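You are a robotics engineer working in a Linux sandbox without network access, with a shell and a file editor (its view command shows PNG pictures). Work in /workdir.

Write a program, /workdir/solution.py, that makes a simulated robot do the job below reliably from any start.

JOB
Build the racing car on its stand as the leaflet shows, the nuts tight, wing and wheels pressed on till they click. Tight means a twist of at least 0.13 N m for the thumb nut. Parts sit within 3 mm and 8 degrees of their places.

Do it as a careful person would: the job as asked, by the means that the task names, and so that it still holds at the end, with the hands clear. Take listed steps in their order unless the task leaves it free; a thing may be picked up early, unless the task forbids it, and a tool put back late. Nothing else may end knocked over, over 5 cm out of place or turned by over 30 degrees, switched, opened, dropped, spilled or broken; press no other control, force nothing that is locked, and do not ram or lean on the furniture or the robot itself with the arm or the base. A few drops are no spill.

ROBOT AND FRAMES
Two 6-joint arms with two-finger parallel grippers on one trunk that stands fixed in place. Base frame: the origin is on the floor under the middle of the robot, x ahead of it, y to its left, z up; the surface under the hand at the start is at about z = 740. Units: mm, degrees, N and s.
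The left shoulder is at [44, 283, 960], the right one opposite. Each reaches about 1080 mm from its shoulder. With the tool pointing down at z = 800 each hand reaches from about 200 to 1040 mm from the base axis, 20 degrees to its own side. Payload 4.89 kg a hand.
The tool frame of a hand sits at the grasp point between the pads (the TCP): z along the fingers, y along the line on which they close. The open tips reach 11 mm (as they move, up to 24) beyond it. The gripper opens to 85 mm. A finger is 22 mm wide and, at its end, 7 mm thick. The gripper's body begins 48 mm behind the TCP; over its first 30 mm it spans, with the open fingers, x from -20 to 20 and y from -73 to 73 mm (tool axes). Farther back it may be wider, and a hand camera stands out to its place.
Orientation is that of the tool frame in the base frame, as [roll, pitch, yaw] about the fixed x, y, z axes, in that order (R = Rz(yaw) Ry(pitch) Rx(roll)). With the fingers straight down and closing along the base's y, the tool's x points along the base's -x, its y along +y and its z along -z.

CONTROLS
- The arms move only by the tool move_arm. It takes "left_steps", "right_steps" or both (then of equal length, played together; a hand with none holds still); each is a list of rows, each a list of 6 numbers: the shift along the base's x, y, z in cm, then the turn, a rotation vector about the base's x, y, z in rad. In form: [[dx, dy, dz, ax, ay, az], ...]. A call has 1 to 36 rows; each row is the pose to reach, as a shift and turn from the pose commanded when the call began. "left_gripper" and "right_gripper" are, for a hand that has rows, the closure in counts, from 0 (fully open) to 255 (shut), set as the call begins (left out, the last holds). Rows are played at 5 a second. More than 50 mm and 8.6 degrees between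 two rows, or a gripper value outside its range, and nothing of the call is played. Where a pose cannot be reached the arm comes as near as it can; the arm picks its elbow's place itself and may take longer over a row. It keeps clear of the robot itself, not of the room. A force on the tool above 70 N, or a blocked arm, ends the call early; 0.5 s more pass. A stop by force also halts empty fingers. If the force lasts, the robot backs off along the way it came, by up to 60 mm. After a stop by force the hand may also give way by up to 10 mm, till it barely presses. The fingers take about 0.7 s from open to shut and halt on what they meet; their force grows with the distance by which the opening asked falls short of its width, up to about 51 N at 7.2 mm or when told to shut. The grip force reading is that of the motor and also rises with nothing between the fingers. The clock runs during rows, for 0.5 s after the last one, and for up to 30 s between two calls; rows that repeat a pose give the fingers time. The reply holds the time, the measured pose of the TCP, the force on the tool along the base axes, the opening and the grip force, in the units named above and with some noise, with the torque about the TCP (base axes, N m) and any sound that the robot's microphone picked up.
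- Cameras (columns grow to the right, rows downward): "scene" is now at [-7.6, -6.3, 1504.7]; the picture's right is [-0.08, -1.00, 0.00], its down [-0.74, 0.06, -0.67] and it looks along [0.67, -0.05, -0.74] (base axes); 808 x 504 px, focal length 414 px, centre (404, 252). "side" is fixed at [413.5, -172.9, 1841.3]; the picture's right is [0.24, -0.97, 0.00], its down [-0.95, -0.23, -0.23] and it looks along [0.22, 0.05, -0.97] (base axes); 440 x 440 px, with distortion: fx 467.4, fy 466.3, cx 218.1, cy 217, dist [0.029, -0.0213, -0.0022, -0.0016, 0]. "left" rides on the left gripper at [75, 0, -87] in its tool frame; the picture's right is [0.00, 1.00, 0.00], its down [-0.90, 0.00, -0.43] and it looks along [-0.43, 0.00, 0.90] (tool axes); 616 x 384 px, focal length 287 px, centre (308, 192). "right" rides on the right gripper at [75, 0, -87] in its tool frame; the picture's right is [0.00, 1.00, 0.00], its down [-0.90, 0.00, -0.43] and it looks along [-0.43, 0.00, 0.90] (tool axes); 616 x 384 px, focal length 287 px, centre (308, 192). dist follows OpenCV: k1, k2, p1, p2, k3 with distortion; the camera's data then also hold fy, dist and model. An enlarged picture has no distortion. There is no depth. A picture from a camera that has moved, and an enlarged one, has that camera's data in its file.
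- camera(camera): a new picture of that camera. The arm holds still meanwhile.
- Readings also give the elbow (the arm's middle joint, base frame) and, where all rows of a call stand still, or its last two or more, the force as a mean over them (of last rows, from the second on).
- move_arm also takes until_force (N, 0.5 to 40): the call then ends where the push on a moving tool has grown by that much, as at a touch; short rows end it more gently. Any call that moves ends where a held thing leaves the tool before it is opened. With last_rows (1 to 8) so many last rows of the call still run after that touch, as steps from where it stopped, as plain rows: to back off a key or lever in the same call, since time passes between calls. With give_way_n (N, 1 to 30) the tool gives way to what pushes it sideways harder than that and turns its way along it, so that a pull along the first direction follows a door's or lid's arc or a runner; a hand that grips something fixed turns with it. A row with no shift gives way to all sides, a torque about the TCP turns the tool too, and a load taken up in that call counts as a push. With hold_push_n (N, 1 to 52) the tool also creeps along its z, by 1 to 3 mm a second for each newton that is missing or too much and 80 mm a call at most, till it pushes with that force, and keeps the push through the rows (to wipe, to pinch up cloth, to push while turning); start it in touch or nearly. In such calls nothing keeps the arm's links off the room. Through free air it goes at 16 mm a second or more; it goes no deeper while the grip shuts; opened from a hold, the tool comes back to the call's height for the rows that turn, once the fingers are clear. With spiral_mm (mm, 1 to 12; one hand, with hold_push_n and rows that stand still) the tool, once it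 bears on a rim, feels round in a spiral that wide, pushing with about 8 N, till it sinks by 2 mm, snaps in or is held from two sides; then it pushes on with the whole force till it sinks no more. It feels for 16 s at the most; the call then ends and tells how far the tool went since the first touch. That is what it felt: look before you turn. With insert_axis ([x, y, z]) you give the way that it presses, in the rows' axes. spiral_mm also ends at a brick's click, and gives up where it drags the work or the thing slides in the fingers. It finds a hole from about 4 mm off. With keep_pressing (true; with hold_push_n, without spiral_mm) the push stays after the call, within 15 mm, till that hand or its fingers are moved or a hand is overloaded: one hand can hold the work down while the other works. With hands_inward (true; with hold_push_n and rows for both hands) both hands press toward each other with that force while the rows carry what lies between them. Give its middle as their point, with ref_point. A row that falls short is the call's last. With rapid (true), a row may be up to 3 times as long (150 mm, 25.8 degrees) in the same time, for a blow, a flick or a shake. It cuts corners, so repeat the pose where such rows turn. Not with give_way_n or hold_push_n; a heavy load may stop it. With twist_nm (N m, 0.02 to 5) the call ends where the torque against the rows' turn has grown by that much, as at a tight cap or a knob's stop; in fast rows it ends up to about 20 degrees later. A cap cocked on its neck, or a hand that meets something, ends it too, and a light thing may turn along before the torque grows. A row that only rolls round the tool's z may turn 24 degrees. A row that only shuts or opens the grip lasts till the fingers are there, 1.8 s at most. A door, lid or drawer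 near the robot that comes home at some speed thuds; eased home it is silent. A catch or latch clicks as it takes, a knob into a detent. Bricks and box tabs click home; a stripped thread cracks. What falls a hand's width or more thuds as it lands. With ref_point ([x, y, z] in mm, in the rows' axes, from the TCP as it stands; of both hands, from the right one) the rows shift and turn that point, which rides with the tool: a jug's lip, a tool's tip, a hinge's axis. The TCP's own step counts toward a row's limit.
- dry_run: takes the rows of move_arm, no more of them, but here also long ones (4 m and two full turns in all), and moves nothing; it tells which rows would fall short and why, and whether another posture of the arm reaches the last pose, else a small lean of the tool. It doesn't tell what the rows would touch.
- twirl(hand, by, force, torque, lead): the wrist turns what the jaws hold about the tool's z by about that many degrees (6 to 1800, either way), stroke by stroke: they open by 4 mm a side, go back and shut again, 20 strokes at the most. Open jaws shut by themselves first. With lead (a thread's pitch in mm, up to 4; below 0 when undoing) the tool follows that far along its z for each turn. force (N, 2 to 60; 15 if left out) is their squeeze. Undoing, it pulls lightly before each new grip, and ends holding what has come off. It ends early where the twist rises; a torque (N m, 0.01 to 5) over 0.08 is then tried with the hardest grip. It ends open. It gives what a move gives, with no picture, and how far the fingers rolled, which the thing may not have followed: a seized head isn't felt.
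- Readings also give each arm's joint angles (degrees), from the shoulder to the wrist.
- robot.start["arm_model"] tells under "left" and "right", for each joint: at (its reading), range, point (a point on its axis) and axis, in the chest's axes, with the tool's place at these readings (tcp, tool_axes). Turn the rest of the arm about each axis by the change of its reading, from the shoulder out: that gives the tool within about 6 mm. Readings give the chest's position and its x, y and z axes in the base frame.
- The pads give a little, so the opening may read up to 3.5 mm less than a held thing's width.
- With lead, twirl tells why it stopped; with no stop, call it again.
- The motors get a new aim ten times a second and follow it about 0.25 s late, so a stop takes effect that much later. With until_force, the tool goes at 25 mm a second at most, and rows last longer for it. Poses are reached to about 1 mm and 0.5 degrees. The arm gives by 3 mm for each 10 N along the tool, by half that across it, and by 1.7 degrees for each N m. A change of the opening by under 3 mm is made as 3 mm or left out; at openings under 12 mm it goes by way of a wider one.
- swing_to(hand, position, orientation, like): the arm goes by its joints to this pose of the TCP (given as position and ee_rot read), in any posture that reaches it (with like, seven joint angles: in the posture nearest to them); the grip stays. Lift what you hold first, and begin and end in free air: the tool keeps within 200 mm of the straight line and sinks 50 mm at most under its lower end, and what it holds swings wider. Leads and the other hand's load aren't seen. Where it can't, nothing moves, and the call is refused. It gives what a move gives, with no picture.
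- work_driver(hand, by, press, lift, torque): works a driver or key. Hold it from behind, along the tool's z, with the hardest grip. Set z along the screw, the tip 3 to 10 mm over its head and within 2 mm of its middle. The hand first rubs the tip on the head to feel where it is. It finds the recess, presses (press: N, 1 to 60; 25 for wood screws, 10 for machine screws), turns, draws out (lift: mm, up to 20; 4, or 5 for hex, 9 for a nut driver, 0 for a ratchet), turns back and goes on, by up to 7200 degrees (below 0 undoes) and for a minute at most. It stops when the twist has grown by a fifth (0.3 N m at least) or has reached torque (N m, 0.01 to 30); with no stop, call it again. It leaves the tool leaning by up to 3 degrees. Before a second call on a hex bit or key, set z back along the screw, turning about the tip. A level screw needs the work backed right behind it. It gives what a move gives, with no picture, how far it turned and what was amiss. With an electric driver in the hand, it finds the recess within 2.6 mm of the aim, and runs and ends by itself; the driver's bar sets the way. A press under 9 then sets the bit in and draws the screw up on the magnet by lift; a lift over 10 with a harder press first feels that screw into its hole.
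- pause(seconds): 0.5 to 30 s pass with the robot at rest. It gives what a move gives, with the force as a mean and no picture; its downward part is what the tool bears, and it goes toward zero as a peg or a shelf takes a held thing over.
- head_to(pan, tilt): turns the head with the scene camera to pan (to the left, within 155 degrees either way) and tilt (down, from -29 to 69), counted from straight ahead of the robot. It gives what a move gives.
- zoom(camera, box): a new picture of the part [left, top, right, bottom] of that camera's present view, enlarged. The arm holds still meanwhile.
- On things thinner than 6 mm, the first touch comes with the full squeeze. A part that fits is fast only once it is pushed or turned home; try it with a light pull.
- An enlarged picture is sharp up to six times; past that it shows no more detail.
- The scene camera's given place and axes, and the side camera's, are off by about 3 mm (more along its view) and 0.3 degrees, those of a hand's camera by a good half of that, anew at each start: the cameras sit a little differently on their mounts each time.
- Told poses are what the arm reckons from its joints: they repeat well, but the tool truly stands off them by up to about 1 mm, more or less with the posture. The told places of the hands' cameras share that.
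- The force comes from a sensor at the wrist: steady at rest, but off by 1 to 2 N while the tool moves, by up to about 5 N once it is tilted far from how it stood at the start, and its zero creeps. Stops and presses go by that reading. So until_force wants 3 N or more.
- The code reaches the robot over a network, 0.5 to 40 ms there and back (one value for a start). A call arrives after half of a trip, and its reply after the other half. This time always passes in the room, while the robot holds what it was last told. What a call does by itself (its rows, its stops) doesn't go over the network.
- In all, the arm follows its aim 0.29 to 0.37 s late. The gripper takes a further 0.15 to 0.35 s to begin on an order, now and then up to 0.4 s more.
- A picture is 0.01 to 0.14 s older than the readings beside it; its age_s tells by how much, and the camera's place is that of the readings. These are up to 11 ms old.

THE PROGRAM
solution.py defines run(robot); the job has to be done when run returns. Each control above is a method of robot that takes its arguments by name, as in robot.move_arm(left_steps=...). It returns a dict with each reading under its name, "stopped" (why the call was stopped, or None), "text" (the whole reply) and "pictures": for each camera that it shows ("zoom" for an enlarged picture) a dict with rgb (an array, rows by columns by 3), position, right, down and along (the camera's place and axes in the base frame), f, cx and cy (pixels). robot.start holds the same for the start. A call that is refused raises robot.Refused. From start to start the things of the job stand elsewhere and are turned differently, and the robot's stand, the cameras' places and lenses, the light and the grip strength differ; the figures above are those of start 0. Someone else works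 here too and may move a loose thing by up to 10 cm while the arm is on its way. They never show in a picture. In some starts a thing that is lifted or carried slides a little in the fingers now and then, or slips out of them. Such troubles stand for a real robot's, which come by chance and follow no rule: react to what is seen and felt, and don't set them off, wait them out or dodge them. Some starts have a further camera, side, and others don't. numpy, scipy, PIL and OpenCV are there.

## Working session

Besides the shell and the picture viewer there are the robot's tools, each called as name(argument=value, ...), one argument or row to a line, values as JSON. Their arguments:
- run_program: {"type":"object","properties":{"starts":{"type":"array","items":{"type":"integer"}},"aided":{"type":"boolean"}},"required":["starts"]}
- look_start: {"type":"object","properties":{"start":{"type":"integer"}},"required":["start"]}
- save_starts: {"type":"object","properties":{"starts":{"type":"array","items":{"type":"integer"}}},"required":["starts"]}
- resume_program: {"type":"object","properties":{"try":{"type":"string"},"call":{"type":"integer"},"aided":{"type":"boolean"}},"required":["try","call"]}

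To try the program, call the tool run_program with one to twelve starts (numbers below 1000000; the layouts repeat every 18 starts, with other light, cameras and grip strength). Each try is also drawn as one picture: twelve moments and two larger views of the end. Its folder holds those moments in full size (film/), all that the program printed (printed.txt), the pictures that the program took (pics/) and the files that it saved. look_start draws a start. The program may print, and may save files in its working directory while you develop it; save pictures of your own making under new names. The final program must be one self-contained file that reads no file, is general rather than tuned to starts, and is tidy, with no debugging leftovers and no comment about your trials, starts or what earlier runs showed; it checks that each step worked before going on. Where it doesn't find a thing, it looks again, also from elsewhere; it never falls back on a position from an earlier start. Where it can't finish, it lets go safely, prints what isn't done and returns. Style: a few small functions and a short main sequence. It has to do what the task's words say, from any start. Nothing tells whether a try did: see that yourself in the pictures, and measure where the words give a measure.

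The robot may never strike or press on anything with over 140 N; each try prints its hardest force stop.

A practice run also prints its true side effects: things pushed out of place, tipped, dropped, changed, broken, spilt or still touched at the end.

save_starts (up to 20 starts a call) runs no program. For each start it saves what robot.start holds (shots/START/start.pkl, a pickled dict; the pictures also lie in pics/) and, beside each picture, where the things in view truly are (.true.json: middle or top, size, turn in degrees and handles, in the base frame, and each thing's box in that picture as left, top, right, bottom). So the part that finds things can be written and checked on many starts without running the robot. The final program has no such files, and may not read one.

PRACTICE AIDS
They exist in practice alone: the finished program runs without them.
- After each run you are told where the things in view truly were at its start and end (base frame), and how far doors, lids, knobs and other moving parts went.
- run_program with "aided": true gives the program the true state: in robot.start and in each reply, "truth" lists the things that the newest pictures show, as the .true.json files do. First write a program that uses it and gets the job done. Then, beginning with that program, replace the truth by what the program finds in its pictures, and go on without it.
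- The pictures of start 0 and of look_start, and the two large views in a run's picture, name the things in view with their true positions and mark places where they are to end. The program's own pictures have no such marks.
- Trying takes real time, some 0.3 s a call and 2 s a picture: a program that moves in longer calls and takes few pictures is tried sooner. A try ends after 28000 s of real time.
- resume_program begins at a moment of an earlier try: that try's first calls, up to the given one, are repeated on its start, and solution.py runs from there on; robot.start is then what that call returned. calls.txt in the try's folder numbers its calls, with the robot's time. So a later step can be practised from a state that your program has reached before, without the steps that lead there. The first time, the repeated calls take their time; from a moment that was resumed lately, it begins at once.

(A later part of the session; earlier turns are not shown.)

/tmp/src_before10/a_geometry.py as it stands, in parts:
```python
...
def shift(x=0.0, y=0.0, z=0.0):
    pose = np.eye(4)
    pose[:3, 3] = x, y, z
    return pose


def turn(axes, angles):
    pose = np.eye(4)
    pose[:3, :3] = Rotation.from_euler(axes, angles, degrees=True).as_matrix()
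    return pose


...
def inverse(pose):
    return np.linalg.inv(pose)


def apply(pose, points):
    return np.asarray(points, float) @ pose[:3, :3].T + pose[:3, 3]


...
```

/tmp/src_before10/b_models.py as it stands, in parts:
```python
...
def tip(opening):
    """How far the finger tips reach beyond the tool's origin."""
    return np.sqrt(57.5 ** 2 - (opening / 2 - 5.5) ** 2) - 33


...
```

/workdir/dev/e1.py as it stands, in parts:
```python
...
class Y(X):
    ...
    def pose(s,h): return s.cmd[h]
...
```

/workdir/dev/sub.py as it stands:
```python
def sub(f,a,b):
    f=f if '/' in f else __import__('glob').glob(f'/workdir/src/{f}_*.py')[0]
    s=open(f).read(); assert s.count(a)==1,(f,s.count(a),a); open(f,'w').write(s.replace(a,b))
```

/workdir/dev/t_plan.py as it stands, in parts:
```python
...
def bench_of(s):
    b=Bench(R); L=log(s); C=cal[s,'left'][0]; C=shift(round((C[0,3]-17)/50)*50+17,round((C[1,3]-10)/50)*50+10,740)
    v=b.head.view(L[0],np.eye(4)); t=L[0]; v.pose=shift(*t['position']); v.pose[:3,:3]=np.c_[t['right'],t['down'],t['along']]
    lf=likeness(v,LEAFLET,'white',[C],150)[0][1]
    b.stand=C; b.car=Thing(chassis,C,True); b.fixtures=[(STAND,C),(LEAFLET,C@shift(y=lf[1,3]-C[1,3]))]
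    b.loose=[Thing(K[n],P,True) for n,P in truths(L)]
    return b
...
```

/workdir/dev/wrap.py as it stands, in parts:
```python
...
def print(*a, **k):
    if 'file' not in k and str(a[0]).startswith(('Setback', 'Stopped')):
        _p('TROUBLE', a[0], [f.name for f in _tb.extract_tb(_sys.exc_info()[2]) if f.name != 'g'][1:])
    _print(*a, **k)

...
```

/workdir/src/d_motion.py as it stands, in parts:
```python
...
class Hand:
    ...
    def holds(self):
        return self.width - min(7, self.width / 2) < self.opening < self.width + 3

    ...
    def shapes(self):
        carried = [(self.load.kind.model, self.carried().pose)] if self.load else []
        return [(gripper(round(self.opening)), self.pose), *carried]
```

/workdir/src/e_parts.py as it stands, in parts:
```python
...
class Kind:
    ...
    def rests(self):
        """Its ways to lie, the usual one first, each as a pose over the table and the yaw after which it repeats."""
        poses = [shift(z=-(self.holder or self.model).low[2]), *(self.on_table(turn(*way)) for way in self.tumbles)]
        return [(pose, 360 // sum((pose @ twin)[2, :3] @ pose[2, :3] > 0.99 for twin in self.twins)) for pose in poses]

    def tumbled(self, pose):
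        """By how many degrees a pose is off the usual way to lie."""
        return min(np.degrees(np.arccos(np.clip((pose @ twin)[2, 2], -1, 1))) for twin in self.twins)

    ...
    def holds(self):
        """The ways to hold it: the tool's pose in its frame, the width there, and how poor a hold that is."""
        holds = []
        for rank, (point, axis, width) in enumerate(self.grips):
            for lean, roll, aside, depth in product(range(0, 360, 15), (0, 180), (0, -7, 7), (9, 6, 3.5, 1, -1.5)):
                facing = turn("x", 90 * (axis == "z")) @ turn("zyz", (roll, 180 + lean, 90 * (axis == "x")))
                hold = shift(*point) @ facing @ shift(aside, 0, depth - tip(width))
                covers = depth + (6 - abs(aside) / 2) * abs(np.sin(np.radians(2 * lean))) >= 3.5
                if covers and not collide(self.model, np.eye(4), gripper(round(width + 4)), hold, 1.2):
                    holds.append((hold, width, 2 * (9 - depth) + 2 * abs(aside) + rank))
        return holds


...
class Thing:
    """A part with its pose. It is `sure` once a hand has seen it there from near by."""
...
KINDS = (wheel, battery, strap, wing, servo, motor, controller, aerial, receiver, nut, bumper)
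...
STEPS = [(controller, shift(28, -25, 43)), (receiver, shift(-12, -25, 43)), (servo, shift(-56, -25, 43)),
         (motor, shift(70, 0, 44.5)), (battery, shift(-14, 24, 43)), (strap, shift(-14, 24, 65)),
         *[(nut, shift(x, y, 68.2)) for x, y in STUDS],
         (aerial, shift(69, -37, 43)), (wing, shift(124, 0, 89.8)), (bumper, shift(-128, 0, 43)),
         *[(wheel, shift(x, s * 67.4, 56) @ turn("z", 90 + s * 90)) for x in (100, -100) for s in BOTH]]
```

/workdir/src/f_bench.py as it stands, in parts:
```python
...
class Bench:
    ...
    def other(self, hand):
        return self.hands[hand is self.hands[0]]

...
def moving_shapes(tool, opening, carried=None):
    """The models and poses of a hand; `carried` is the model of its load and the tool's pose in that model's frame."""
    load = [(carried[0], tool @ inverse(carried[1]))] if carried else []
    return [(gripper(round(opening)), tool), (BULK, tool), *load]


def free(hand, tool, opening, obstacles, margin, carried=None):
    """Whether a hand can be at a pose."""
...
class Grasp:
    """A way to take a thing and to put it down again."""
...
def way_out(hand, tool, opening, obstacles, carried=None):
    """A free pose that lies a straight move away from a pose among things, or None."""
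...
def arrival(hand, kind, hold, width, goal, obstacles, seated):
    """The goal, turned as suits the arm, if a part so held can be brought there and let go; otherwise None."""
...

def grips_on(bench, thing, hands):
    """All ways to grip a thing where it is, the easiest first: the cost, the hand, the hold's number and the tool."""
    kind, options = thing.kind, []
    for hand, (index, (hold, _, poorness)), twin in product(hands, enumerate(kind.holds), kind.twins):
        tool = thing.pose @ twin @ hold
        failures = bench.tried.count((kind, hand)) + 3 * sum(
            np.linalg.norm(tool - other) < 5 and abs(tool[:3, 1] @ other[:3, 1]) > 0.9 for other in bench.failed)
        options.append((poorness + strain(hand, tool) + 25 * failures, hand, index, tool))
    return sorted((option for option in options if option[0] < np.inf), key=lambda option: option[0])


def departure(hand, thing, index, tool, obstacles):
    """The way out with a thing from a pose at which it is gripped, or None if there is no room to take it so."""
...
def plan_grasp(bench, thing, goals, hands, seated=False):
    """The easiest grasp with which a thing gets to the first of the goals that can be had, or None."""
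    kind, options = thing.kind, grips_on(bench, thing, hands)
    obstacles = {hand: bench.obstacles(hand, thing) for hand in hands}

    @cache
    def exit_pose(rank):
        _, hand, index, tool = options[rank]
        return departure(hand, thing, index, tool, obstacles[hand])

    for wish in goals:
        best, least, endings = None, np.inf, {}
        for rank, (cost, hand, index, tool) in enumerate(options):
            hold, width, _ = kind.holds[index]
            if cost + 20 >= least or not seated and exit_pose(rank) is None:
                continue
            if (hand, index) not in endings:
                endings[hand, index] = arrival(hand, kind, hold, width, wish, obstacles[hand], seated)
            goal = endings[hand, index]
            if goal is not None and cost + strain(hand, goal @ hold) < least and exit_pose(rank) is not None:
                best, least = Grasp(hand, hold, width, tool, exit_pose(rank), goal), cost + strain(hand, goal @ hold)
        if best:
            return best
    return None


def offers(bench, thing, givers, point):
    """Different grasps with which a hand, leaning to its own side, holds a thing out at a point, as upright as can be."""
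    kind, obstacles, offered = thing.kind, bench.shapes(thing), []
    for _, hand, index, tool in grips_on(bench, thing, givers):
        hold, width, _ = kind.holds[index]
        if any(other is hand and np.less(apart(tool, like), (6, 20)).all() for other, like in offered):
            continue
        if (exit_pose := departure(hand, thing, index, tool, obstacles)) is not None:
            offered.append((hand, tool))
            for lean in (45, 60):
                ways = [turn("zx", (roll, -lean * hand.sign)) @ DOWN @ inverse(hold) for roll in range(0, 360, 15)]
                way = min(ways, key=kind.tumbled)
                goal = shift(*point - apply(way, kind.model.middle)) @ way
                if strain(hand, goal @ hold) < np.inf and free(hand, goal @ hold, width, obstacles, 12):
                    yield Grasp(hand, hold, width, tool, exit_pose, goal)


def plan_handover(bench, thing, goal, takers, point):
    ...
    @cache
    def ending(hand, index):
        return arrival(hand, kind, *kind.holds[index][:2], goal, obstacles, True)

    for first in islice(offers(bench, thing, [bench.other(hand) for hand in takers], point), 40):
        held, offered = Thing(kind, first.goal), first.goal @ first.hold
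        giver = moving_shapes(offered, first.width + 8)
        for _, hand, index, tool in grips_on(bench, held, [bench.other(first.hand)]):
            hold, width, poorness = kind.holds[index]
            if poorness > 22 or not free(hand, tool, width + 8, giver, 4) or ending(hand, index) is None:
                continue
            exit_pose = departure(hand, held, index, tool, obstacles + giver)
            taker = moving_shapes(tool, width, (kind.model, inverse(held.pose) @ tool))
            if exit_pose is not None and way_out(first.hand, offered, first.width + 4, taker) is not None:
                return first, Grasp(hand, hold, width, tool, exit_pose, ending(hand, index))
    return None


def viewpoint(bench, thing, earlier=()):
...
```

```bash
cd /workdir/dev && cat t_flip.py && cat lib.py && cat xdrop.py && cat build.py && cat wrap.py
```

```text
"""each kind in each rest on an empty table: chain of moves to the seat"""
import sys; args=sys.argv[1:]; sys.argv=sys.argv[:1]
from t_plan import *
import lib
def fake_spots(bench,kind,ways,most):
    shapes, margin = bench.shapes() + [(CHASSIS, bench.stand)], 32
    places = sorted(product(range(-380, 40, 20), range(-320, 321, 20)), key=lambda p: np.hypot(p[0] + 150, 0.8 * p[1]))
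    for way in ways:
        poses = (shift(*bench.stand[:2, 3] + place, TABLE) @ turn("z", yaw) @ way for place, yaw in product(places, (0, 90, -90, 180, 45, -45, 135, -135)))
        yield from islice(filter(lambda pose: not any(collide(kind.model, pose, *shape, margin) for shape in shapes), poses), most)
lib.free_spots=fake_spots
lean=lambda T:round(np.degrees(np.arccos(min(1,-T[2,2]))))
def settle(kind,pose):
    rest=max((r for r,_ in kind.rests[bool(kind.holder):]),key=lambda r:max((r@t)[2,:3]@pose[2,:3] for t in kind.twins))
    return rest
for kind in KINDS:
    if args and not any(a in kind.name for a in args): continue
    i=[k for k,_ in STEPS].index(kind); seat=STEPS[i][1]
    for ri,(rest,_) in enumerate(kind.rests):
        if ri==0: continue
        res=[]; t0=time.time()
        for (x,y),yaw in (((560,-200),20),((760,200),115)):
            b=bench_of(9); b.fitted=STEPS[:i]; t=Thing(kind,shift(x,y,740)@turn('z',yaw)@rest,True); b.loose=[t]; out=''
            hands=[h for h in b.hands if kind is not wheel or h.sign*seat[1,3]>0]
            for step in range(5):
                if g:=plan_grasp(b,t,[b.car.pose@seat],hands,True): out+=f'OK{lean(g.tool)}/{lean(g.goal@g.hold)}'; break
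                if kind.tumbled(t.pose)>30 and (h:=plan_handover(b,t,b.car.pose@seat,hands,(b.stand[0,3]-220,0,860))): out+='OVER '+' '.join(f'{g.hand.side[0]}{lean(g.tool)}/{lean(g.goal@g.hold)}{apply(g.hold,(0,0,tip(g.width))).round()}' for g in h); break
                g=plan_move(b,t)
                if not g: out+='STUCK'; break
                low=apply(g.goal,kind.model.corners)[:,2].min()-740
                out+=f'{round(kind.tumbled(t.pose))}>{round(kind.tumbled(g.goal))}({lean(g.tool)}/{lean(g.goal@g.hold)}{f" h{low:.0f}" if low>1 else ""}) '
                if low>1:
                    better=[r for r,_ in kind.rests[bool(kind.holder):] if kind.tumbled(r)<kind.tumbled(t.pose)-30]
                    r=max(better,key=lambda r:max((r@tw)[2,:3]@g.goal[2,:3] for tw in kind.twins))
                    t.pose=shift(*g.goal[:2,3],740)@turn('z',heading(g.goal))@r
                else: t.pose=g.goal
            else: out+='LOOP'
            res.append(out)
        print(kind.name,ri,' || '.join(res),f'{time.time()-t0:.0f}s',flush=True)
"""loads src files (letters) into this namespace + helpers for logged pictures"""
import glob as _g, os as _o, pickle, sys, time
for _f in sorted(_g.glob('/workdir/src/?_*.py')): exec(compile(open(_f).read(),_f,'exec'))
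np.set_printoptions(suppress=True,linewidth=170,precision=2)
def log(s): return pickle.load(open([f for r in ('009','010','011') for f in _g.glob(f'/workdir/runs/{r}_start{s}/log.pkl')][-1],'rb'))
def overlay(view,things,gamma=.7,scale=1):
    im=np.ascontiguousarray((np.clip(view.rgb/255.,0,1)**gamma*255).astype(np.uint8)[...,::-1])
    if scale!=1: im=cv2.resize(im,None,fx=scale,fy=scale,interpolation=cv2.INTER_CUBIC if scale>1 else cv2.INTER_AREA)
    for model,pose in things:
        for u,v in (view.pixels(view.local(pose,view.visible(model,pose,3000)[:,:3]))+.5)*scale-.5: cv2.circle(im,(int(u*16),int(v*16)),9,(0,255,0),-1,cv2.LINE_AA,4)
    return im
def sheet(ims,cols,path='/tmp/a.png'):
    ims=list(ims); h=max(i.shape[0] for i in ims); w=max(i.shape[1] for i in ims); ims=[np.pad(i,((0,h-i.shape[0]),(0,w-i.shape[1]),(0,0))) for i in ims]
    while len(ims)%cols: ims.append(ims[0]*0)
    cv2.imwrite(path,np.vstack([np.hstack(ims[k:k+cols]) for k in range(0,len(ims),cols)]))
def six(T): return np.r_[T[:3,3],np.degrees(Rotation.from_matrix(T[:3,:3]).as_rotvec())]
def xyzh(T): return np.r_[T[:3,3],heading(T)]
PAL=dict(wood=(90,130,160),yellow=(0,255,255),orange=(0,128,255),red=(0,0,255),pink=(200,100,255),purple=(200,0,140),blue=(255,60,0),green=(0,200,0),white=(255,255,255),grey=(130,130,130),dark=(0,0,0))
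def classes(view):
    im=np.zeros((*view.rgb.shape[:2],3),np.uint8); im[:]=(200,200,0)
    for k,c in PAL.items(): im[coloured(view.rgb,k)]=c
    return im
TR={'finned controller':(CONTROLLER,'red',180,90,0),'small receiver':(RECEIVER,'yellow',360,90,0),'steering servo':(SERVO,'purple',360,90,3),'car motor':(MOTOR,'green',180,90,0),'car battery':(BATTERY,'blue',180,90,0),'battery strap':(STRAP,'orange',180,90,0),'thumb nut':(NUT,'yellow',10,0,0),'aerial tube':(AERIAL,'pink',10,0,0),'rear wing':(WING,'white',360,90,-6),'front bumper':(BUMPER,'grey',180,90,0),'racing wheel':(WHEEL,'dark',360,180,0)}
def truths(L):
    T=[]
    for p in L:
        for t in p['truth'] or []:
            if t['name'] in TR and not any(n==t['name'] and np.linalg.norm(P[:2,3]-t['centre'][:2])<15 for n,P in T):
                _,_,_,dy,dx=TR[t['name']]; z={'racing wheel':776,'aerial tube':748}.get(t['name'],740)
                T.append((t['name'],shift(*t['centre'][:2],z)@turn('z',t['yaw']+dy)@shift(dx)))
    return T

# ---- experiment: lets each part fall once, near its seat
_rng = np.random.default_rng()
_dropped, _insert = [], insert
DROP = globals().get('DROP', 'car')
def insert(bench, hand, seat):
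    kind = hand.load.kind
    key = (kind, round(seat[0, 3]), round(seat[1, 3]))
    if kind is chassis or key in _dropped or kind.name in globals().get('SKIP', ()): return _insert(bench, hand, seat)
    _dropped.append(key)
    hover = outward(kind, bench.place(kind, seat), kind.travel + 12) @ hand.hold
    if DROP == 'car':
        spot = shift(*_rng.uniform(-14, 14, 2), _rng.uniform(22, 45)) @ hover if _rng.random() < .6 else hover
        travel(bench, hand, spot)
    else:
        poses = route(bench, hand, hover, hand.width); poses = poses[:max(2, len(poses) // 3)]
        hand.follow(poses)
    hand.grip(hand.width + 8); hand.grip(0)
    _p('DROPPED', kind.name, _true(kind, hand.carried().middle))
    raise Trouble('dropped on purpose')
_persist = persist
def persist(bench, job, *details):
    for attempt in range(5):
        try:
            if attempt: recover(bench)
            return job(bench, *details)
        except (Trouble, bench.robot.Refused) as trouble:
            print(f"Setback: {trouble}.")
    _p('GIVEN UP', details[0].name if details else job.__name__)
    if any(h.load for h in bench.hands) or not details or details[0] in (strap, nut, battery): raise Hopeless('x')
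"""build.py [final | RUN CALL | -] [extra files]: concatenates src/*.py into solution.py (practice build unless 'final')"""
import sys, glob
args = sys.argv[1:] or ['-']
text = ''.join(open(f).read() for f in sorted(glob.glob('/workdir/src/?_*.py')))
if args[0] != 'final':
    wrap = open('/workdir/dev/wrap.py').read()
    if args[0] != '-':
        wrap = wrap.replace('STATE = None', f'STATE = ({args[0]!r}, {int(args[1])})'); args = args[1:]
    text += wrap + ''.join(open(f).read() for f in args[1:])
open('/workdir/solution.py', 'w').write(text); compile(text, 's', 'exec'); print('built', sys.argv[1:])


# ================================================================ practice-only logging
import pickle as _pk, time as _tm, traceback as _tb, os as _os, sys as _sys
np.set_printoptions(suppress=True, linewidth=200, precision=2)
_TN = {'finned controller': controller, 'small receiver': receiver, 'steering servo': servo, 'car motor': motor, 'car battery': battery, 'battery strap': strap,
       'thumb nut': nut, 'aerial tube': aerial, 'rear wing': wing, 'front bumper': bumper, 'racing wheel': wheel, 'car chassis': chassis}
class _Spy:
    def __init__(s, robot, replay=()):
        s._on = 0; s.r, s.log, s.replay, s.t, s.truth, s.Refused = robot, [], list(replay), 0, None, robot.Refused
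        s.start = s.replay.pop(0)[2] if s.replay else robot.start
        s.log.append(('start', {}, s._pack(s.start)))
        if replay: s.start = s._unpack(s.start)
    def _pack(s, r):
        r = dict(r); r['pictures'] = {k: dict(p, rgb=p['rgb'] if isinstance(p['rgb'], bytes) else cv2.imencode('.png', p['rgb'], [16, 1])[1].tobytes()) for k, p in (r.get('pictures') or {}).items()}
        return r
    def _unpack(s, r):
        return dict(r, pictures={k: dict(p, rgb=cv2.imdecode(np.frombuffer(p['rgb'], np.uint8), 1)) for k, p in r['pictures'].items()})
    def __getattr__(s, name):
        def call(**a):
            if len(s.log) > 1700: raise SystemExit('call cap')
            if s.replay:
                n, a0, r = s.replay.pop(0)
                if n != name: raise SystemExit(f'replay diverged at call {len(s.log)}: {n} vs {name}')
                s.log.append((n, a0, r)); r = s._unpack(r)
            else:
                r = getattr(s.r, name)(**a); s.log.append((name, a, s._pack(r if name in ('camera', 'zoom') else dict(r, pictures={}))))
            s.t = r.get('t', s.t)
            if name in ('camera', 'zoom'): s.truth = r.get('truth')
            _T = {t['name']: t['centre'] for t in r.get('truth') or []}
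            if 'front bumper' in _T and 'car chassis' in _T and getattr(s, '_on', 0) == 1 and _T['front bumper'][2] - _T['car chassis'][2] > -17.5 and abs(_T['front bumper'][1] - _T['car chassis'][1]) > 3.5:
                s._on = 2; _p('JUMP', _T['front bumper'], _T['car chassis'])
            odd = [l for l in r['text'].split('\n') if l and not l.startswith(('left', 'right', 'chest', 'head', 't:'))] if name not in ('camera', 'zoom') else []
            odd = [l[:110] for l in odd if 'changed by as much' not in l and not l.startswith('strokes')]
            if odd: _p('   !', name, odd)
            return r
        return call
_S = None
_out = None
def _p(*a): print(f'[{len(_S.log) - 1} {_S.t:.0f}s]', *a, flush=True, file=_out)
def _six(T): return np.r_[T[:3, 3], np.degrees(Rotation.from_matrix(T[:3, :3]).as_rotvec())]
def _xyh(T): return np.r_[T[:3, 3], heading(T)].round(1)
def _true(kind, point):
    c = [t for t in _S.truth or [] if _TN.get(t['name']) is kind]
    if not c: return ''
    t = min(c, key=lambda t: np.linalg.norm(t['centre'] - point)); return f"true-est {(t['centre'] - point).round(1)} yaw {t.get('yaw')} tilt {t.get('tilt')}"
def _hook(name, after=None, before=None):
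    f = globals()[name]
    def g(*a, **k):
        t0 = _tm.process_time(); b = before(*a, **k) if before else None
        r = f(*a, **k)
        if after: after(r, b, _tm.process_time() - t0, *a, **k)
        return r
    globals()[name] = g
_last = {}
def _keep(n): return lambda r, *a, **k: _last.__setitem__(n, r)
_hook('recognise_askew', lambda r, b, t, *a: _p('  askew', f'{r[0]:.2f}', _six(r[1]).round(1), f'{t:.0f}s'))
_hook('unseated', lambda r, b, t, bench: _p('UNSEATED', [k.name for k, _ in r]))
_hook('verdict', _keep('verdict')); _hook('ranked', _keep('ranked')); _hook('measure', lambda r, b, t, views, model, *a: model is CHASSIS and _last.__setitem__('carshare', r[1]))
_lean = lambda T: round(np.degrees(np.arccos(min(1, -T[2, 2]))))
_hook('find_car', lambda r, b, t, bench: _p('car', _xyh(bench.stand), 'leaflet y', (inverse(bench.stand) @ bench.fixtures[1][1])[1, 3].round(), [_six(inverse(CAMERA) @ h.mount) for h in bench.hands]))
_hook('spot', lambda r, b, t, bench, views, kind, rests: _p('spot', kind.name, [_xyh(x.pose).round().tolist() for x in bench.loose[b:]], f'{t:.1f}s'), lambda bench, *a: len(bench.loose))
_hook('confirm', lambda r, b, t, bench, thing: _p('confirm', thing.kind.name, round(thing.kind.tumbled(thing.pose)), thing.sure, f"{_last['ranked'][0][0]:.2f} v{sum(n == 'zoom' for n, _, _ in _S.log[b[1]:])}", _xyh(thing.pose), 'moved', np.round(apart(b[0], thing.pose), 1), _true(thing.kind, thing.middle)), lambda bench, thing: (thing.pose, len(_S.log)))
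_hook('lies_as_known', lambda r, b, t, bench, hand, thing: _p('last look', thing.kind.name, r, f"{_last['verdict'][0]:.2f}", np.round(apart(b, _last['verdict'][1]), 1), _true(thing.kind, thing.middle)), lambda bench, hand, thing: _last.__setitem__('verdict', (-1, thing.pose)) or thing.pose)
_hook('plan_grasp', lambda r, b, t, bench, thing, goals, hands, seated=False: _p('plan', thing.kind.name, 'seat' if seated else 'aside', r and (r.hand.side, _lean(r.tool), _lean(r.goal @ r.hold), apply(r.hold, (0, 0, tip(r.width))).round(1), _xyh(r.goal).round()), f'{t:.1f}s'))
_hook('plan_handover', lambda r, b, t, bench, thing, *a: _p('plan', thing.kind.name, 'over', r and [(g.hand.side, _lean(g.tool), _lean(g.goal @ g.hold), apply(g.hold, (0, 0, tip(g.width))).round(1)) for g in r], f'{t:.1f}s'))
_hook('pick', lambda r, b, t, bench, thing, grasp: _p('picked', thing.kind.name, grasp.hand.opening))
_hook('sight_load', lambda r, b, t, hand, views: _p('  hold', f'{r:.2f}', _six(inverse(shift(z=tip(hand.width) - 5)) @ inverse(hand.hold) @ b @ shift(z=tip(hand.width) - 5))), lambda hand, views: hand.hold)
_hook('sight_car', lambda r, b, t, bench, hand, *f: _p('  car', hand.side, _six(inverse(bench.stand) @ bench.car.pose), f"{_last.get('carshare', 0):.2f}"))
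_hook('sits', lambda r, b, t, bench, kind, seat, hand=None: _p('SEAT', kind.name, r, len(_S.log) - b, f"{_last['verdict'][0]:.2f}", _six(inverse(bench.car.pose @ seat) @ _last['verdict'][1]).round(1), _true(kind, apply(bench.car.pose @ seat, kind.model.middle))), lambda *a: len(_S.log))
_hook('off_seat', lambda r, b, t, *a: _sys._getframe(2).f_code.co_name == 'insert' and r[0] < a[1].load.kind.travel + 1.6 and _p('  left', round(r[0], 2), r[1]))
def _bump(r, b, t, bench, hand, *f):
    if any(k is bumper for k, _ in bench.fitted):
        _S._on = _S._on or 1; seat = bench.car.pose @ shift(-128, 0, 43)
        vs = [v.behind(s for s in v.blockers if s[0] is not BUMPER) for v in r]; n = sum(len(v.visible(BUMPER, seat)) for v in vs)
        if n > 150:
            p, share = measure(vs, BUMPER, seat, (1, 1, .3, .1, .1, 1.5)); _p('  bump', n, f'{share:.2f}', _six(inverse(seat) @ p)[[0, 1, 5]])
_hook('sight_car', _bump)
_feel = Hand.feel
def _feel2(h, goal, force, step):
    r = _feel(h, goal, force, step)
    if _sys._getframe(1).f_code.co_name != 'insert' and (r or step < 2): _p('  feel', r, 'goal-pose', gap(h.pose, goal)[0], 'F', h.force)
    return r
Hand.feel = _feel2
_play = play
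def play(robot, paths, *a, **k):
    r = _play(robot, paths, *a, **k)
    if len(paths) > 1 and _sys._getframe(2).f_locals.get('force', 0) in (5, 15, 30, 45, 57) or 'snap' in r['text'] and len(paths) > 1: _p('  sq', *[f'{h.side[0]} {h.pose[:3, 3]} F{h.force - h.idle_force}' for h in paths])
    return r
_print = print
def print(*a, **k):
    if 'file' not in k and str(a[0]).startswith(('Setback', 'Stopped')):
        _p('TROUBLE', a[0], [f.name for f in _tb.extract_tb(_sys.exc_info()[2]) if f.name != 'g'][1:])
    _print(*a, **k)

def _names(): return {id(v): k for k, v in globals().items() if isinstance(v, (Model, Kind)) and not k.startswith('_')}
def _dump(b):
    n = _names(); cam = lambda c: (dict(c.first, rgb=np.zeros_like(c.first['rgb'])), c.gains)
    return dict(eye=b.eye, car=b.car.pose, stand=b.stand, fixtures=[(n[id(m)], p) for m, p in b.fixtures], loose=[(n[id(t.kind)], t.pose, t.sure) for t in b.loose],
                fitted=[(n[id(k)], s) for k, s in b.fitted], head=cam(b.head), hands=[(h.mount, h.aim, h.pose, h.opening, cam(h.camera)) for h in b.hands])
def _load(b, d):
    g = globals()
    b.eye, b.car, b.stand = d['eye'], Thing(chassis, d['car'], True), d['stand']
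    b.fixtures = [(g[m], p) for m, p in d['fixtures']]; b.loose = [Thing(g[k], p, s) for k, p, s in d['loose']]; b.fitted = [(g[k], s) for k, s in d['fitted']]
    b.head.first, b.head.gains = d['head']
    for h, (h.mount, h.aim, h.pose, h.opening, (h.camera.first, h.camera.gains)) in zip(b.hands, d['hands']): pass
_states = {}
def _save(r, b, t, bench, *a):
    _states[len(_S.log) - 1] = _dump(bench); _p('STATE', len(bench.fitted))
_hook('fit', _save); _hook('seat_chassis', _save)
_run = run
REPLAY = None
STATE = None
def run(robot):
    global _S, _out, find_car, clear_stand, seat_chassis, STEPS
    if not type(robot).__name__ == 'Off': _out = open('log.txt', 'w')
    _S = _Spy(robot, _pk.load(open(REPLAY[0], 'rb'))[:REPLAY[1] + 1] if REPLAY else ())
    if STATE:
        state = _pk.load(open(f'/workdir/runs/{STATE[0]}/states.pkl', 'rb'))[STATE[1]]
        if not REPLAY:
            whole = _pk.load(open(f'/workdir/runs/{STATE[0]}/log.pkl', 'rb'))
            _S.start = _S._unpack(whole[0][2]); _S.log = whole[:1] + [(n, a, dict(r, pictures={})) for n, a, r in whole[1:STATE[1] + 1]]
        else:
            _S.log += [(n, a, r) for n, a, r in _S.replay[:STATE[1]]]; _S.replay = _S.replay[STATE[1]:]
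        _states[STATE[1]] = state
        find_car, clear_stand, seat_chassis, STEPS = lambda bench: _load(bench, state), lambda bench: None, lambda bench: None, STEPS[len(state['fitted']):]
    t0 = _tm.time()
    try: _run(_S)
    except SystemExit as e: _p("exit", e)
    except BaseException: _p(_tb.format_exc()); print(_tb.format_exc()[-300:])
    finally:
        _p('END real', round(_tm.time() - t0), 'cpu', round(_tm.process_time()))
        if not type(robot).__name__ == 'Off': _pk.dump(_S.log, open('log.pkl', 'wb')); _pk.dump(_states, open('states.pkl', 'wb'))
```

```bash
cd /workdir/dev && cat t_plan.py | head -40 && cat > t_over.py <<'EOF'
import sys; args=sys.argv[1:]; sys.argv=sys.argv[:1]
from t_plan import *
import collections
lean=lambda T:round(np.degrees(np.arccos(min(1,-T[2,2]))))
for kind in KINDS:
    if args and not any(a in kind.name for a in args): continue
    i=[k for k,_ in STEPS].index(kind); seat=STEPS[i][1]; rest=kind.rests[1][0]
    for (x,y),yaw in (((560,-200),20),):
        b=bench_of(9); b.fitted=STEPS[:i]; t=Thing(kind,shift(x,y,740)@turn('z',yaw)@rest,True); b.loose=[t]
        obstacles=b.shapes(t); goal=b.car.pose@seat
        good={h:[k for k in range(len(kind.holds)) if arrival(h,kind,*kind.holds[k][:2],goal,obstacles,True) is not None] for h in b.hands}
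        print(kind.name,len(kind.holds),[len(v) for v in good.values()])
        for h in b.hands:
            print('  ',h.side,sorted({(round(kind.holds[k][2]),tuple(apply(kind.holds[k][0],(0,0,tip(kind.holds[k][1]))).round()),lean(kind.holds[k][0])) for k in good[h]})[:12])
        t0=time.time()
        for first in islice(offers(b,t,b.hands,(b.stand[0,3]-220,0,860)),60):
            held, offered = Thing(kind, first.goal), first.goal @ first.hold
            giver = moving_shapes(offered, first.width + 8); why=collections.Counter()
            for _, hand, index, tool in grips_on(b, held, [b.other(first.hand)]):
                hold, width, poorness = kind.holds[index]
                if index not in good[hand]: why['end']+=1; continue
                if not free(hand, tool, width + 8, giver, 4): why['free']+=1; continue
                exit_pose = departure(hand, held, index, tool, obstacles + giver)
                if exit_pose is None: why['exit']+=1; continue
                taker = moving_shapes(tool, width, (kind.model, inverse(held.pose) @ tool))
                if way_out(first.hand, offered, first.width + 4, taker) is None: why['giver']+=1; continue
                why['OK' if poorness<=22 else 'poor']+=1
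            print('  ',first.hand.side,lean(first.tool),apply(first.hold,(0,0,tip(first.width))).round(),first.hold[:3,2].round(2),'w',first.width,'tumbled',round(kind.tumbled(first.goal)),dict(why))
        print(time.time()-t0)
EOF
OMP_NUM_THREADS=1 PYTHONPATH=.:$PYTHONPATH timeout 500 python3 t_over.py bumper aerial 2>&1 | cut -c1-330 | head -90
```

```text
from lib import *
class R:
    start=pickle.load(open('../shots/0/start.pkl','rb'))
K=dict(zip(TR,(controller,receiver,servo,motor,battery,strap,nut,aerial,wing,bumper,wheel)))
cal=pickle.load(open('cal2.pkl','rb'))
def bench_of(s):
    b=Bench(R); L=log(s); C=cal[s,'left'][0]; C=shift(round((C[0,3]-17)/50)*50+17,round((C[1,3]-10)/50)*50+10,740)
    v=b.head.view(L[0],np.eye(4)); t=L[0]; v.pose=shift(*t['position']); v.pose[:3,:3]=np.c_[t['right'],t['down'],t['along']]
    lf=likeness(v,LEAFLET,'white',[C],150)[0][1]
    b.stand=C; b.car=Thing(chassis,C,True); b.fixtures=[(STAND,C),(LEAFLET,C@shift(y=lf[1,3]-C[1,3]))]
    b.loose=[Thing(K[n],P,True) for n,P in truths(L)]
    return b
if __name__=='__main__':
  for s in map(int,sys.argv[1:]):
    b=bench_of(s); out=[]; t0=time.time()
    for kind,seats in STEPS:
        for seat in [seats]:
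            hands=b.hands if kind is not wheel else [b.hands[int(seat[1,3]<0)]]
            T=[t for t in b.loose if t.kind is kind]; G=[(t,plan_grasp(b,t,[b.car.pose@seat],hands,True)) for t in T]
            ok=[(strain(g.hand,g.tool),i) for i,(t,g) in enumerate(G) if g]
            if ok:
                t,g=G[min(ok)[1]]; lean=lambda T:round(np.degrees(np.arccos(min(1,-T[2,2]))))
                a,c=lean(g.tool),lean(g.goal@g.hold)
                if a or c: out.append(f'{kind.name}:{g.hand.side[0]}{a}/{c}')
            elif T:
                t=T[0]; g=plan_grasp(b,t,[shift(b.stand[0,3]-dx,b.stand[1,3]-20,740)@turn('z',y)@kind.rests[bool(kind.holder)][0] for y in(0,90,180,-90) for dx in(240,300)],b.hands)
                out.append(f'**{kind.name}:'+(f'move{g.hand.side[0]}{round(np.degrees(np.arccos(min(1,-g.tool[2,2]))))}' if g else 'BURIED'))
            else: continue
            b.loose.remove(t); b.fixtures+=t.holder(); b.fitted.append((kind,seat))
    print(s,b.stand[:2,3],' '.join(out),round(time.time()-t0),flush=True)
aerial 920 [298, 298]
   left [(0, (np.float64(-8.0), np.float64(0.0), np.float64(99.0)), 60), (0, (np.float64(-6.0), np.float64(0.0), np.float64(98.0)), 45), (0, (np.float64(-5.0), np.float64(0.0), np.float64(96.0)), 30), (0, (np.float64(-2.0), np.float64(0.0), np.float64(95.0)), 15), (0, (np.float64(0.0), np.float64(0.0), np.float64(95.0)), 0), (0,
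   right [(0, (np.float64(-8.0), np.float64(0.0), np.float64(99.0)), 60), (0, (np.float64(-6.0), np.float64(0.0), np.float64(98.0)), 45), (0, (np.float64(-5.0), np.float64(0.0), np.float64(96.0)), 30), (0, (np.float64(-2.0), np.float64(0.0), np.float64(95.0)), 15), (0, (np.float64(0.0), np.float64(0.0), np.float64(95.0)), 0), (0
0.8604621887207031
bumper 1884 [24, 24]
   left [(17, (np.float64(0.0), np.float64(-38.0), np.float64(14.0)), 60), (18, (np.float64(-0.0), np.float64(38.0), np.float64(14.0)), 60), (22, (np.float64(-0.0), np.float64(-40.0), np.float64(16.0)), 60), (23, (np.float64(0.0), np.float64(40.0), np.float64(16.0)), 60), (26, (np.float64(-0.0), np.float64(-46.0), np.float64(12.
   right [(17, (np.float64(0.0), np.float64(-38.0), np.float64(14.0)), 60), (18, (np.float64(-0.0), np.float64(38.0), np.float64(14.0)), 60), (22, (np.float64(-0.0), np.float64(-40.0), np.float64(16.0)), 60), (23, (np.float64(0.0), np.float64(40.0), np.float64(16.0)), 60), (26, (np.float64(-0.0), np.float64(-46.0), np.float64(12
   right 0 [-5.  0.  8.] [-1.  0. -0.] w 16.4 tumbled 45 {'end': 1142, 'exit': 30}
   right 0 [-5.  0.  8.] [-1.  0. -0.] w 16.4 tumbled 30 {'end': 916, 'exit': 28}
   right 0 [-5.  0.  8.] [-1.  0. -0.] w 16.4 tumbled 45 {'end': 1142, 'exit': 30}
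   right 0 [-5.  0.  8.] [-1.  0. -0.] w 16.4 tumbled 30 {'end': 916, 'exit': 28}
   left 0 [-5.  0.  8.] [-1.  0. -0.] w 16.4 tumbled 45 {'end': 1142, 'exit': 30}
   left 0 [-5.  0.  8.] [-1.  0. -0.] w 16.4 tumbled 30 {'end': 916, 'exit': 28}
   left 0 [-5.  0.  8.] [-1.  0. -0.] w 16.4 tumbled 45 {'end': 1142, 'exit': 30}
   left 0 [-5.  0.  8.] [-1.  0. -0.] w 16.4 tumbled 30 {'end': 916, 'exit': 28}
   right 0 [-5.  7.  8.] [-1.  0. -0.] w 16.4 tumbled 45 {'end': 1142, 'exit': 30}
   right 0 [-5.  7.  8.] [-1.  0. -0.] w 16.4 tumbled 30 {'end': 916, 'exit': 28}
   right 0 [-5. -7.  8.] [-1.  0. -0.] w 16.4 tumbled 45 {'end': 1142, 'exit': 30}
   right 0 [-5. -7.  8.] [-1.  0. -0.] w 16.4 tumbled 30 {'end': 916, 'exit': 28}
   right 0 [-5. -7.  8.] [-1.  0. -0.] w 16.4 tumbled 45 {'end': 1142, 'exit': 30}
   right 0 [-5. -7.  8.] [-1.  0. -0.] w 16.4 tumbled 30 {'end': 916, 'exit': 28}
   right 0 [-5.  7.  8.] [-1.  0. -0.] w 16.4 tumbled 45 {'end': 1142, 'exit': 30}
   right 0 [-5.  7.  8.] [-1.  0. -0.] w 16.4 tumbled 30 {'end': 916, 'exit': 28}
   left 0 [-5. -7.  8.] [-1.  0. -0.] w 16.4 tumbled 45 {'end': 1142, 'exit': 30}
   left 0 [-5. -7.  8.] [-1.  0. -0.] w 16.4 tumbled 30 {'end': 916, 'exit': 28}
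   left 0 [-5.  7.  8.] [-1.  0. -0.] w 16.4 tumbled 45 {'end': 1142, 'exit': 30}
   left 0 [-5.  7.  8.] [-1.  0. -0.] w 16.4 tumbled 30 {'end': 916, 'exit': 28}
   left 0 [-5. -7.  8.] [-1.  0. -0.] w 16.4 tumbled 45 {'end': 1142, 'exit': 30}
   left 0 [-5. -7.  8.] [-1.  0. -0.] w 16.4 tumbled 30 {'end': 916, 'exit': 28}
   left 0 [-5.  7.  8.] [-1.  0. -0.] w 16.4 tumbled 45 {'end': 1142, 'exit': 30}
   left 0 [-5.  7.  8.] [-1.  0. -0.] w 16.4 tumbled 30 {'end': 916, 'exit': 28}
   right 15 [ 3. -0.  8.] [-0.97 -0.26  0.  ] w 16.4 tumbled 45 {'end': 1108, 'exit': 30, 'free': 2}
   right 15 [ 3. -0.  8.] [-0.97 -0.26  0.  ] w 16.4 tumbled 30 {'end': 1022, 'exit': 32, 'free': 2}
   right 15 [3. 0. 8.] [-0.97  0.26 -0.  ] w 16.4 tumbled 45 {'end': 1094, 'exit': 30, 'free': 4}
   right 15 [3. 0. 8.] [-0.97  0.26 -0.  ] w 16.4 tumbled 30 {'end': 1044, 'exit': 32, 'free': 4}
   right 15 [3. 0. 8.] [-0.97  0.26 -0.  ] w 16.4 tumbled 45 {'end': 1094, 'exit': 30, 'free': 4}
   right 15 [3. 0. 8.] [-0.97  0.26 -0.  ] w 16.4 tumbled 30 {'end': 1044, 'exit': 32, 'free': 4}
   right 15 [ 3. -0.  8.] [-0.97 -0.26  0.  ] w 16.4 tumbled 45 {'end': 1108, 'exit': 30, 'free': 2}
   right 15 [ 3. -0.  8.] [-0.97 -0.26  0.  ] w 16.4 tumbled 30 {'end': 1022, 'exit': 32, 'free': 2}
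   left 15 [3. 0. 8.] [-0.97  0.26 -0.  ] w 16.4 tumbled 45 {'end': 1108, 'exit': 30, 'free': 2}
   left 15 [3. 0. 8.] [-0.97  0.26 -0.  ] w 16.4 tumbled 30 {'end': 1022, 'exit': 32, 'free': 2}
   right 30 [-1. -3.  8.] [-0.87 -0.5   0.  ] w 16.4 tumbled 45 {'end': 1054, 'free': 12, 'exit': 18}
   right 30 [-1. -3.  8.] [-0.87 -0.5   0.  ] w 16.4 tumbled 30 {'end': 890, 'exit': 20, 'free': 10}
   right 30 [-1.  3.  8.] [-0.87  0.5  -0.  ] w 16.4 tumbled 45 {'end': 1112, 'exit': 20, 'free': 12}
   right 30 [-1.  3.  8.] [-0.87  0.5  -0.  ] w 16.4 tumbled 30 {'end': 1080, 'free': 12, 'exit': 20, 'giver': 4}
   right 30 [-1.  3.  8.] [-0.87  0.5  -0.  ] w 16.4 tumbled 45 {'end': 1112, 'exit': 16, 'free': 16}
   right 30 [-1.  3.  8.] [-0.87  0.5  -0.  ] w 16.4 tumbled 30 {'end': 1080, 'free': 16, 'exit': 20}
   right 30 [-1. -3.  8.] [-0.87 -0.5   0.  ] w 16.4 tumbled 45 {'end': 1054, 'free': 16, 'exit': 14}
   right 30 [-1. -3.  8.] [-0.87 -0.5   0.  ] w 16.4 tumbled 30 {'end': 890, 'exit': 16, 'free': 14}
   left 30 [-1.  3.  8.] [-0.87  0.5  -0.  ] w 16.4 tumbled 45 {'end': 1054, 'free': 16, 'exit': 14}
   left 30 [-1.  3.  8.] [-0.87  0.5  -0.  ] w 16.4 tumbled 30 {'end': 890, 'exit': 16, 'free': 14}
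   left 15 [3. 0. 8.] [-0.97  0.26 -0.  ] w 16.4 tumbled 45 {'end': 1108, 'exit': 30, 'free': 2}
   left 15 [3. 0. 8.] [-0.97  0.26 -0.  ] w 16.4 tumbled 30 {'end': 1022, 'exit': 32, 'free': 2}
   left 15 [ 3. -0.  8.] [-0.97 -0.26  0.  ] w 16.4 tumbled 45 {'end': 1094, 'exit': 30, 'free': 4}
   left 15 [ 3. -0.  8.] [-0.97 -0.26  0.  ] w 16.4 tumbled 30 {'end': 1044, 'exit': 32, 'free': 4}
   right 15 [ 2. -8.  8.] [-0.97 -0.26  0.  ] w 16.4 tumbled 45 {'end': 1108, 'exit': 32}
   right 15 [ 2. -8.  8.] [-0.97 -0.26  0.  ] w 16.4 tumbled 30 {'end': 1022, 'exit': 34}
   right 15 [2. 8. 8.] [-0.97  0.26 -0.  ] w 16.4 tumbled 45 {'end': 1094, 'exit': 34}
   right 15 [2. 8. 8.] [-0.97  0.26 -0.  ] w 16.4 tumbled 30 {'end': 1044, 'exit': 36}
   right 15 [2. 8. 8.] [-0.97  0.26 -0.  ] w 16.4 tumbled 45 {'end': 1094, 'exit': 34}
   right 15 [2. 8. 8.] [-0.97  0.26 -0.  ] w 16.4 tumbled 30 {'end': 1044, 'exit': 36}
   right 15 [ 2. -8.  8.] [-0.97 -0.26  0.  ] w 16.4 tumbled 45 {'end': 1108, 'exit': 32}
   right 15 [ 2. -8.  8.] [-0.97 -0.26  0.  ] w 16.4 tumbled 30 {'end': 1022, 'exit': 34}
   left 30 [-1.  3.  8.] [-0.87  0.5  -0.  ] w 16.4 tumbled 45 {'end': 1054, 'free': 12, 'exit': 18}
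   left 30 [-1.  3.  8.] [-0.87  0.5  -0.  ] w 16.4 tumbled 30 {'end': 890, 'exit': 20, 'free': 10}
   left 15 [ 3. -0.  8.] [-0.97 -0.26  0.  ] w 16.4 tumbled 45 {'end': 1094, 'exit': 30, 'free': 4}
   left 15 [ 3. -0.  8.] [-0.97 -0.26  0.  ] w 16.4 tumbled 30 {'end': 1044, 'exit': 32, 'free': 4}
13.607628107070923
```

```bash
cd /workdir/dev && cat > /tmp/e1.py <<'EOF'
from sub import sub
sub('e','(9, 6, 3.5, 1, -1.5)','(9, 6, 3, 1, -1.5)')
sub('e','abs(np.sin(np.radians(2 * lean))) >= 3.5','abs(np.sin(np.radians(2 * lean))) >= 3')
sub('f','''def grips_on(bench, thing, hands):
    """All ways to grip a thing where it is, the easiest first: the cost, the hand, the hold's number and the tool."""
    kind, options = thing.kind, []
    for hand, (index, (hold, _, poorness)), twin in product(hands, enumerate(kind.holds), kind.twins):
        tool = thing.pose @ twin @ hold
''','''def grips_on(bench, thing, hands, indices):
    """The ways to put holds on a thing, the easiest first: the cost, the hand, the hold's index and the tool's pose."""
    kind, options = thing.kind, []
    for hand, index, twin in product(hands, indices, kind.twins):
        hold, _, poorness = kind.holds[index]
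        tool = thing.pose @ twin @ hold
''')
sub('f','kind, options = thing.kind, grips_on(bench, thing, hands)','kind, options = thing.kind, grips_on(bench, thing, hands, range(len(thing.kind.holds)))')
sub('f','''def offers(bench, thing, givers, point):
    """Different grasps with which a hand, leaning to its own side, holds a thing out at a point, as upright as can be."""
    kind, obstacles, offered = thing.kind, bench.shapes(thing), []
    for _, hand, index, tool in grips_on(bench, thing, givers):
''','''def offers(bench, thing, givers, point):
    """Different grasps with which a hand leans to its own side and holds a thing out at a point, nearly upright."""
    kind, obstacles, offered = thing.kind, bench.shapes(thing), []
    for _, hand, index, tool in grips_on(bench, thing, givers, range(len(kind.holds))):
''')
sub('f','''    @cache
    def ending(hand, index):
        return arrival(hand, kind, *kind.holds[index][:2], goal, obstacles, True)

    for first in islice(offers(bench, thing, [bench.other(hand) for hand in takers], point), 40):
        held, offered = Thing(kind, first.goal), first.goal @ first.hold
        giver = moving_shapes(offered, first.width + 8)
        for _, hand, index, tool in grips_on(bench, held, [bench.other(first.hand)]):
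            hold, width, poorness = kind.holds[index]
            if poorness > 22 or not free(hand, tool, width + 8, giver, 4) or ending(hand, index) is None:
                continue
            exit_pose = departure(hand, held, index, tool, obstacles + giver)
            taker = moving_shapes(tool, width, (kind.model, inverse(held.pose) @ tool))
            if exit_pose is not None and way_out(first.hand, offered, first.width + 4, taker) is not None:
                return first, Grasp(hand, hold, width, tool, exit_pose, ending(hand, index))
    return None
''','''    @cache
    def endings(hand):
        return {index: pose for index, (hold, width, poorness) in enumerate(kind.holds)
                if poorness < 23 and (pose := arrival(hand, kind, hold, width, goal, obstacles, True)) is not None}

    for first in islice(offers(bench, thing, [bench.other(hand) for hand in takers], point), 40):
        hand, offered = bench.other(first.hand), first.goal @ first.hold
        giver = moving_shapes(offered, first.width + 8)
        for _, _, index, tool in grips_on(bench, Thing(kind, first.goal), [hand], endings(hand)):
            hold, width, _ = kind.holds[index]
            if not free(hand, tool, width + 8, giver, 4):
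                continue
            way_in = way_out(hand, tool, width + 8, [*obstacles, *giver, (kind.model, first.goal)])
            taker = moving_shapes(tool, width, (kind.model, inverse(first.goal) @ tool))
            if way_in is not None and way_out(first.hand, offered, first.width + 4, taker) is not None:
                return first, Grasp(hand, hold, width, tool, way_in, endings(hand)[index])
    return None
''')
EOF
PYTHONPATH=.:$PYTHONPATH python3 /tmp/e1.py && (OMP_NUM_THREADS=1 PYTHONPATH=.:$PYTHONPATH timeout 550 python3 t_flip.py wheel battery strap wing servo > /tmp/f1.txt 2>&1 & OMP_NUM_THREADS=1 PYTHONPATH=.:$PYTHONPATH timeout 550 python3 t_flip.py motor controller aerial receiver nut bumper > /tmp/f2.txt 2>&1; wait; cat /tmp/f1.txt /tmp/f2.txt)
```

```text
wheel 1 OK0/0 || 0>0(0/0) OK0/0 4s
wheel 2 OVER l0/45[-0. -9. -0.] r45/0[-0. -7.  9.] || OVER l0/45[-0. -9. -0.] r45/0[-0. -7.  9.] 7s
wheel 3 OK45/45 || OK30/60 5s
battery 1 OVER r0/45[-0.  1. 11.] l47/15[-27.   0.  12.] || OVER l0/45[-0.  1. 11.] r47/15[-27.   0.  12.] 4s
battery 2 OK60/30 || OK60/30 3s
battery 3 180>60(60/60 h4) OK60/30 || OVER l30/45[-1.  0. 14.] r60/45[-37.   0.  16.] 11s
strap 1 101>60(46/52 h4) OK15/15 || 101>60(61/41 h4) OK15/15 13s
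strap 2 180>60(60/60 h4) OK15/15 || OVER l30/45[3. 0. 7.] r60/45[-13.   0.  13.] 9s
wing 1 OVER r30/45[  5. -11.   4.] l30/45[  5. -41.   5.] || OK30/60 3s
wing 2 OK60/30 || OK45/45 1s
wing 3 OK60/30 || OK60/30 0s
wing 4 180>60(60/60 h4) OK45/45 || 180>90(45/45) OK45/45 15s
servo 1 OVER r0/45[-0. -6. 16.] l45/0[ 0.  0. 10.] || OVER l0/45[-0. -6. 16.] r45/0[ 0.  0. 10.] 2s
servo 2 OVER r0/45[ 0.  6. 16.] l45/0[ 0.  0. 10.] || OVER l0/45[ 0.  6. 16.] r45/0[ 0.  0. 10.] 2s
servo 3 OK60/30 || OK60/30 1s
servo 4 OK49/30 || OVER l32/45[ 5. -5. 14.] r58/15[-5.  0. 11.] 3s
motor 1 OVER r0/45[ 0.  9. 13.] l45/0[ 0.  0. 16.] || OVER l0/45[ 0.  9. 13.] r45/0[ 0.  0. 16.] 3s
controller 1 OK60/30 || OVER l0/45[ 0.  9. 13.] r45/0[0. 0. 7.] 1s
controller 2 OK60/30 || OK60/30 1s
controller 3 180>90(30/60) OK60/30 || 180>90(30/60) OK60/30 9s
aerial 1 OK31/60 || OK31/60 8s
receiver 1 OVER r0/45[-0. -9. 12.] l45/0[ 0.  0. 10.] || OVER l0/45[-0. -9. 12.] r45/0[ 0.  0. 10.] 1s
receiver 2 OVER r0/45[ 0.  9. 13.] l45/0[ 0.  0. 10.] || OVER l0/45[ 0.  9. 13.] r45/0[ 0.  0. 10.] 1s
receiver 3 OK60/30 || OK60/30 0s
receiver 4 90>0(45/45) 0>0(0/0) OK0/0 || 90>0(45/45 h4) 0>0(0/0) OK0/0 8s
receiver 5 180>90(30/60) OVER r0/45[-0. -9. 12.] l45/0[ 0.  0. 10.] || 180>90(30/60) OVER r0/45[-0. -9. 12.] l45/0[ 0.  0. 10.] 4s
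thumb nut 1 90>0(45/45 h4) OK0/0 || 90>0(30/60 h4) OK0/0 23s
thumb nut 2 180>90(30/60 h4) 90>0(45/45 h4) OK0/0 || 180>90(30/60 h4) 90>0(45/45 h4) OK0/0 68s
bumper 1 90>60(45/52 h4) OK0/0 || OVER r15/45[-5.  2.  8.] l59/60[  0. -38.  14.] 5s
```

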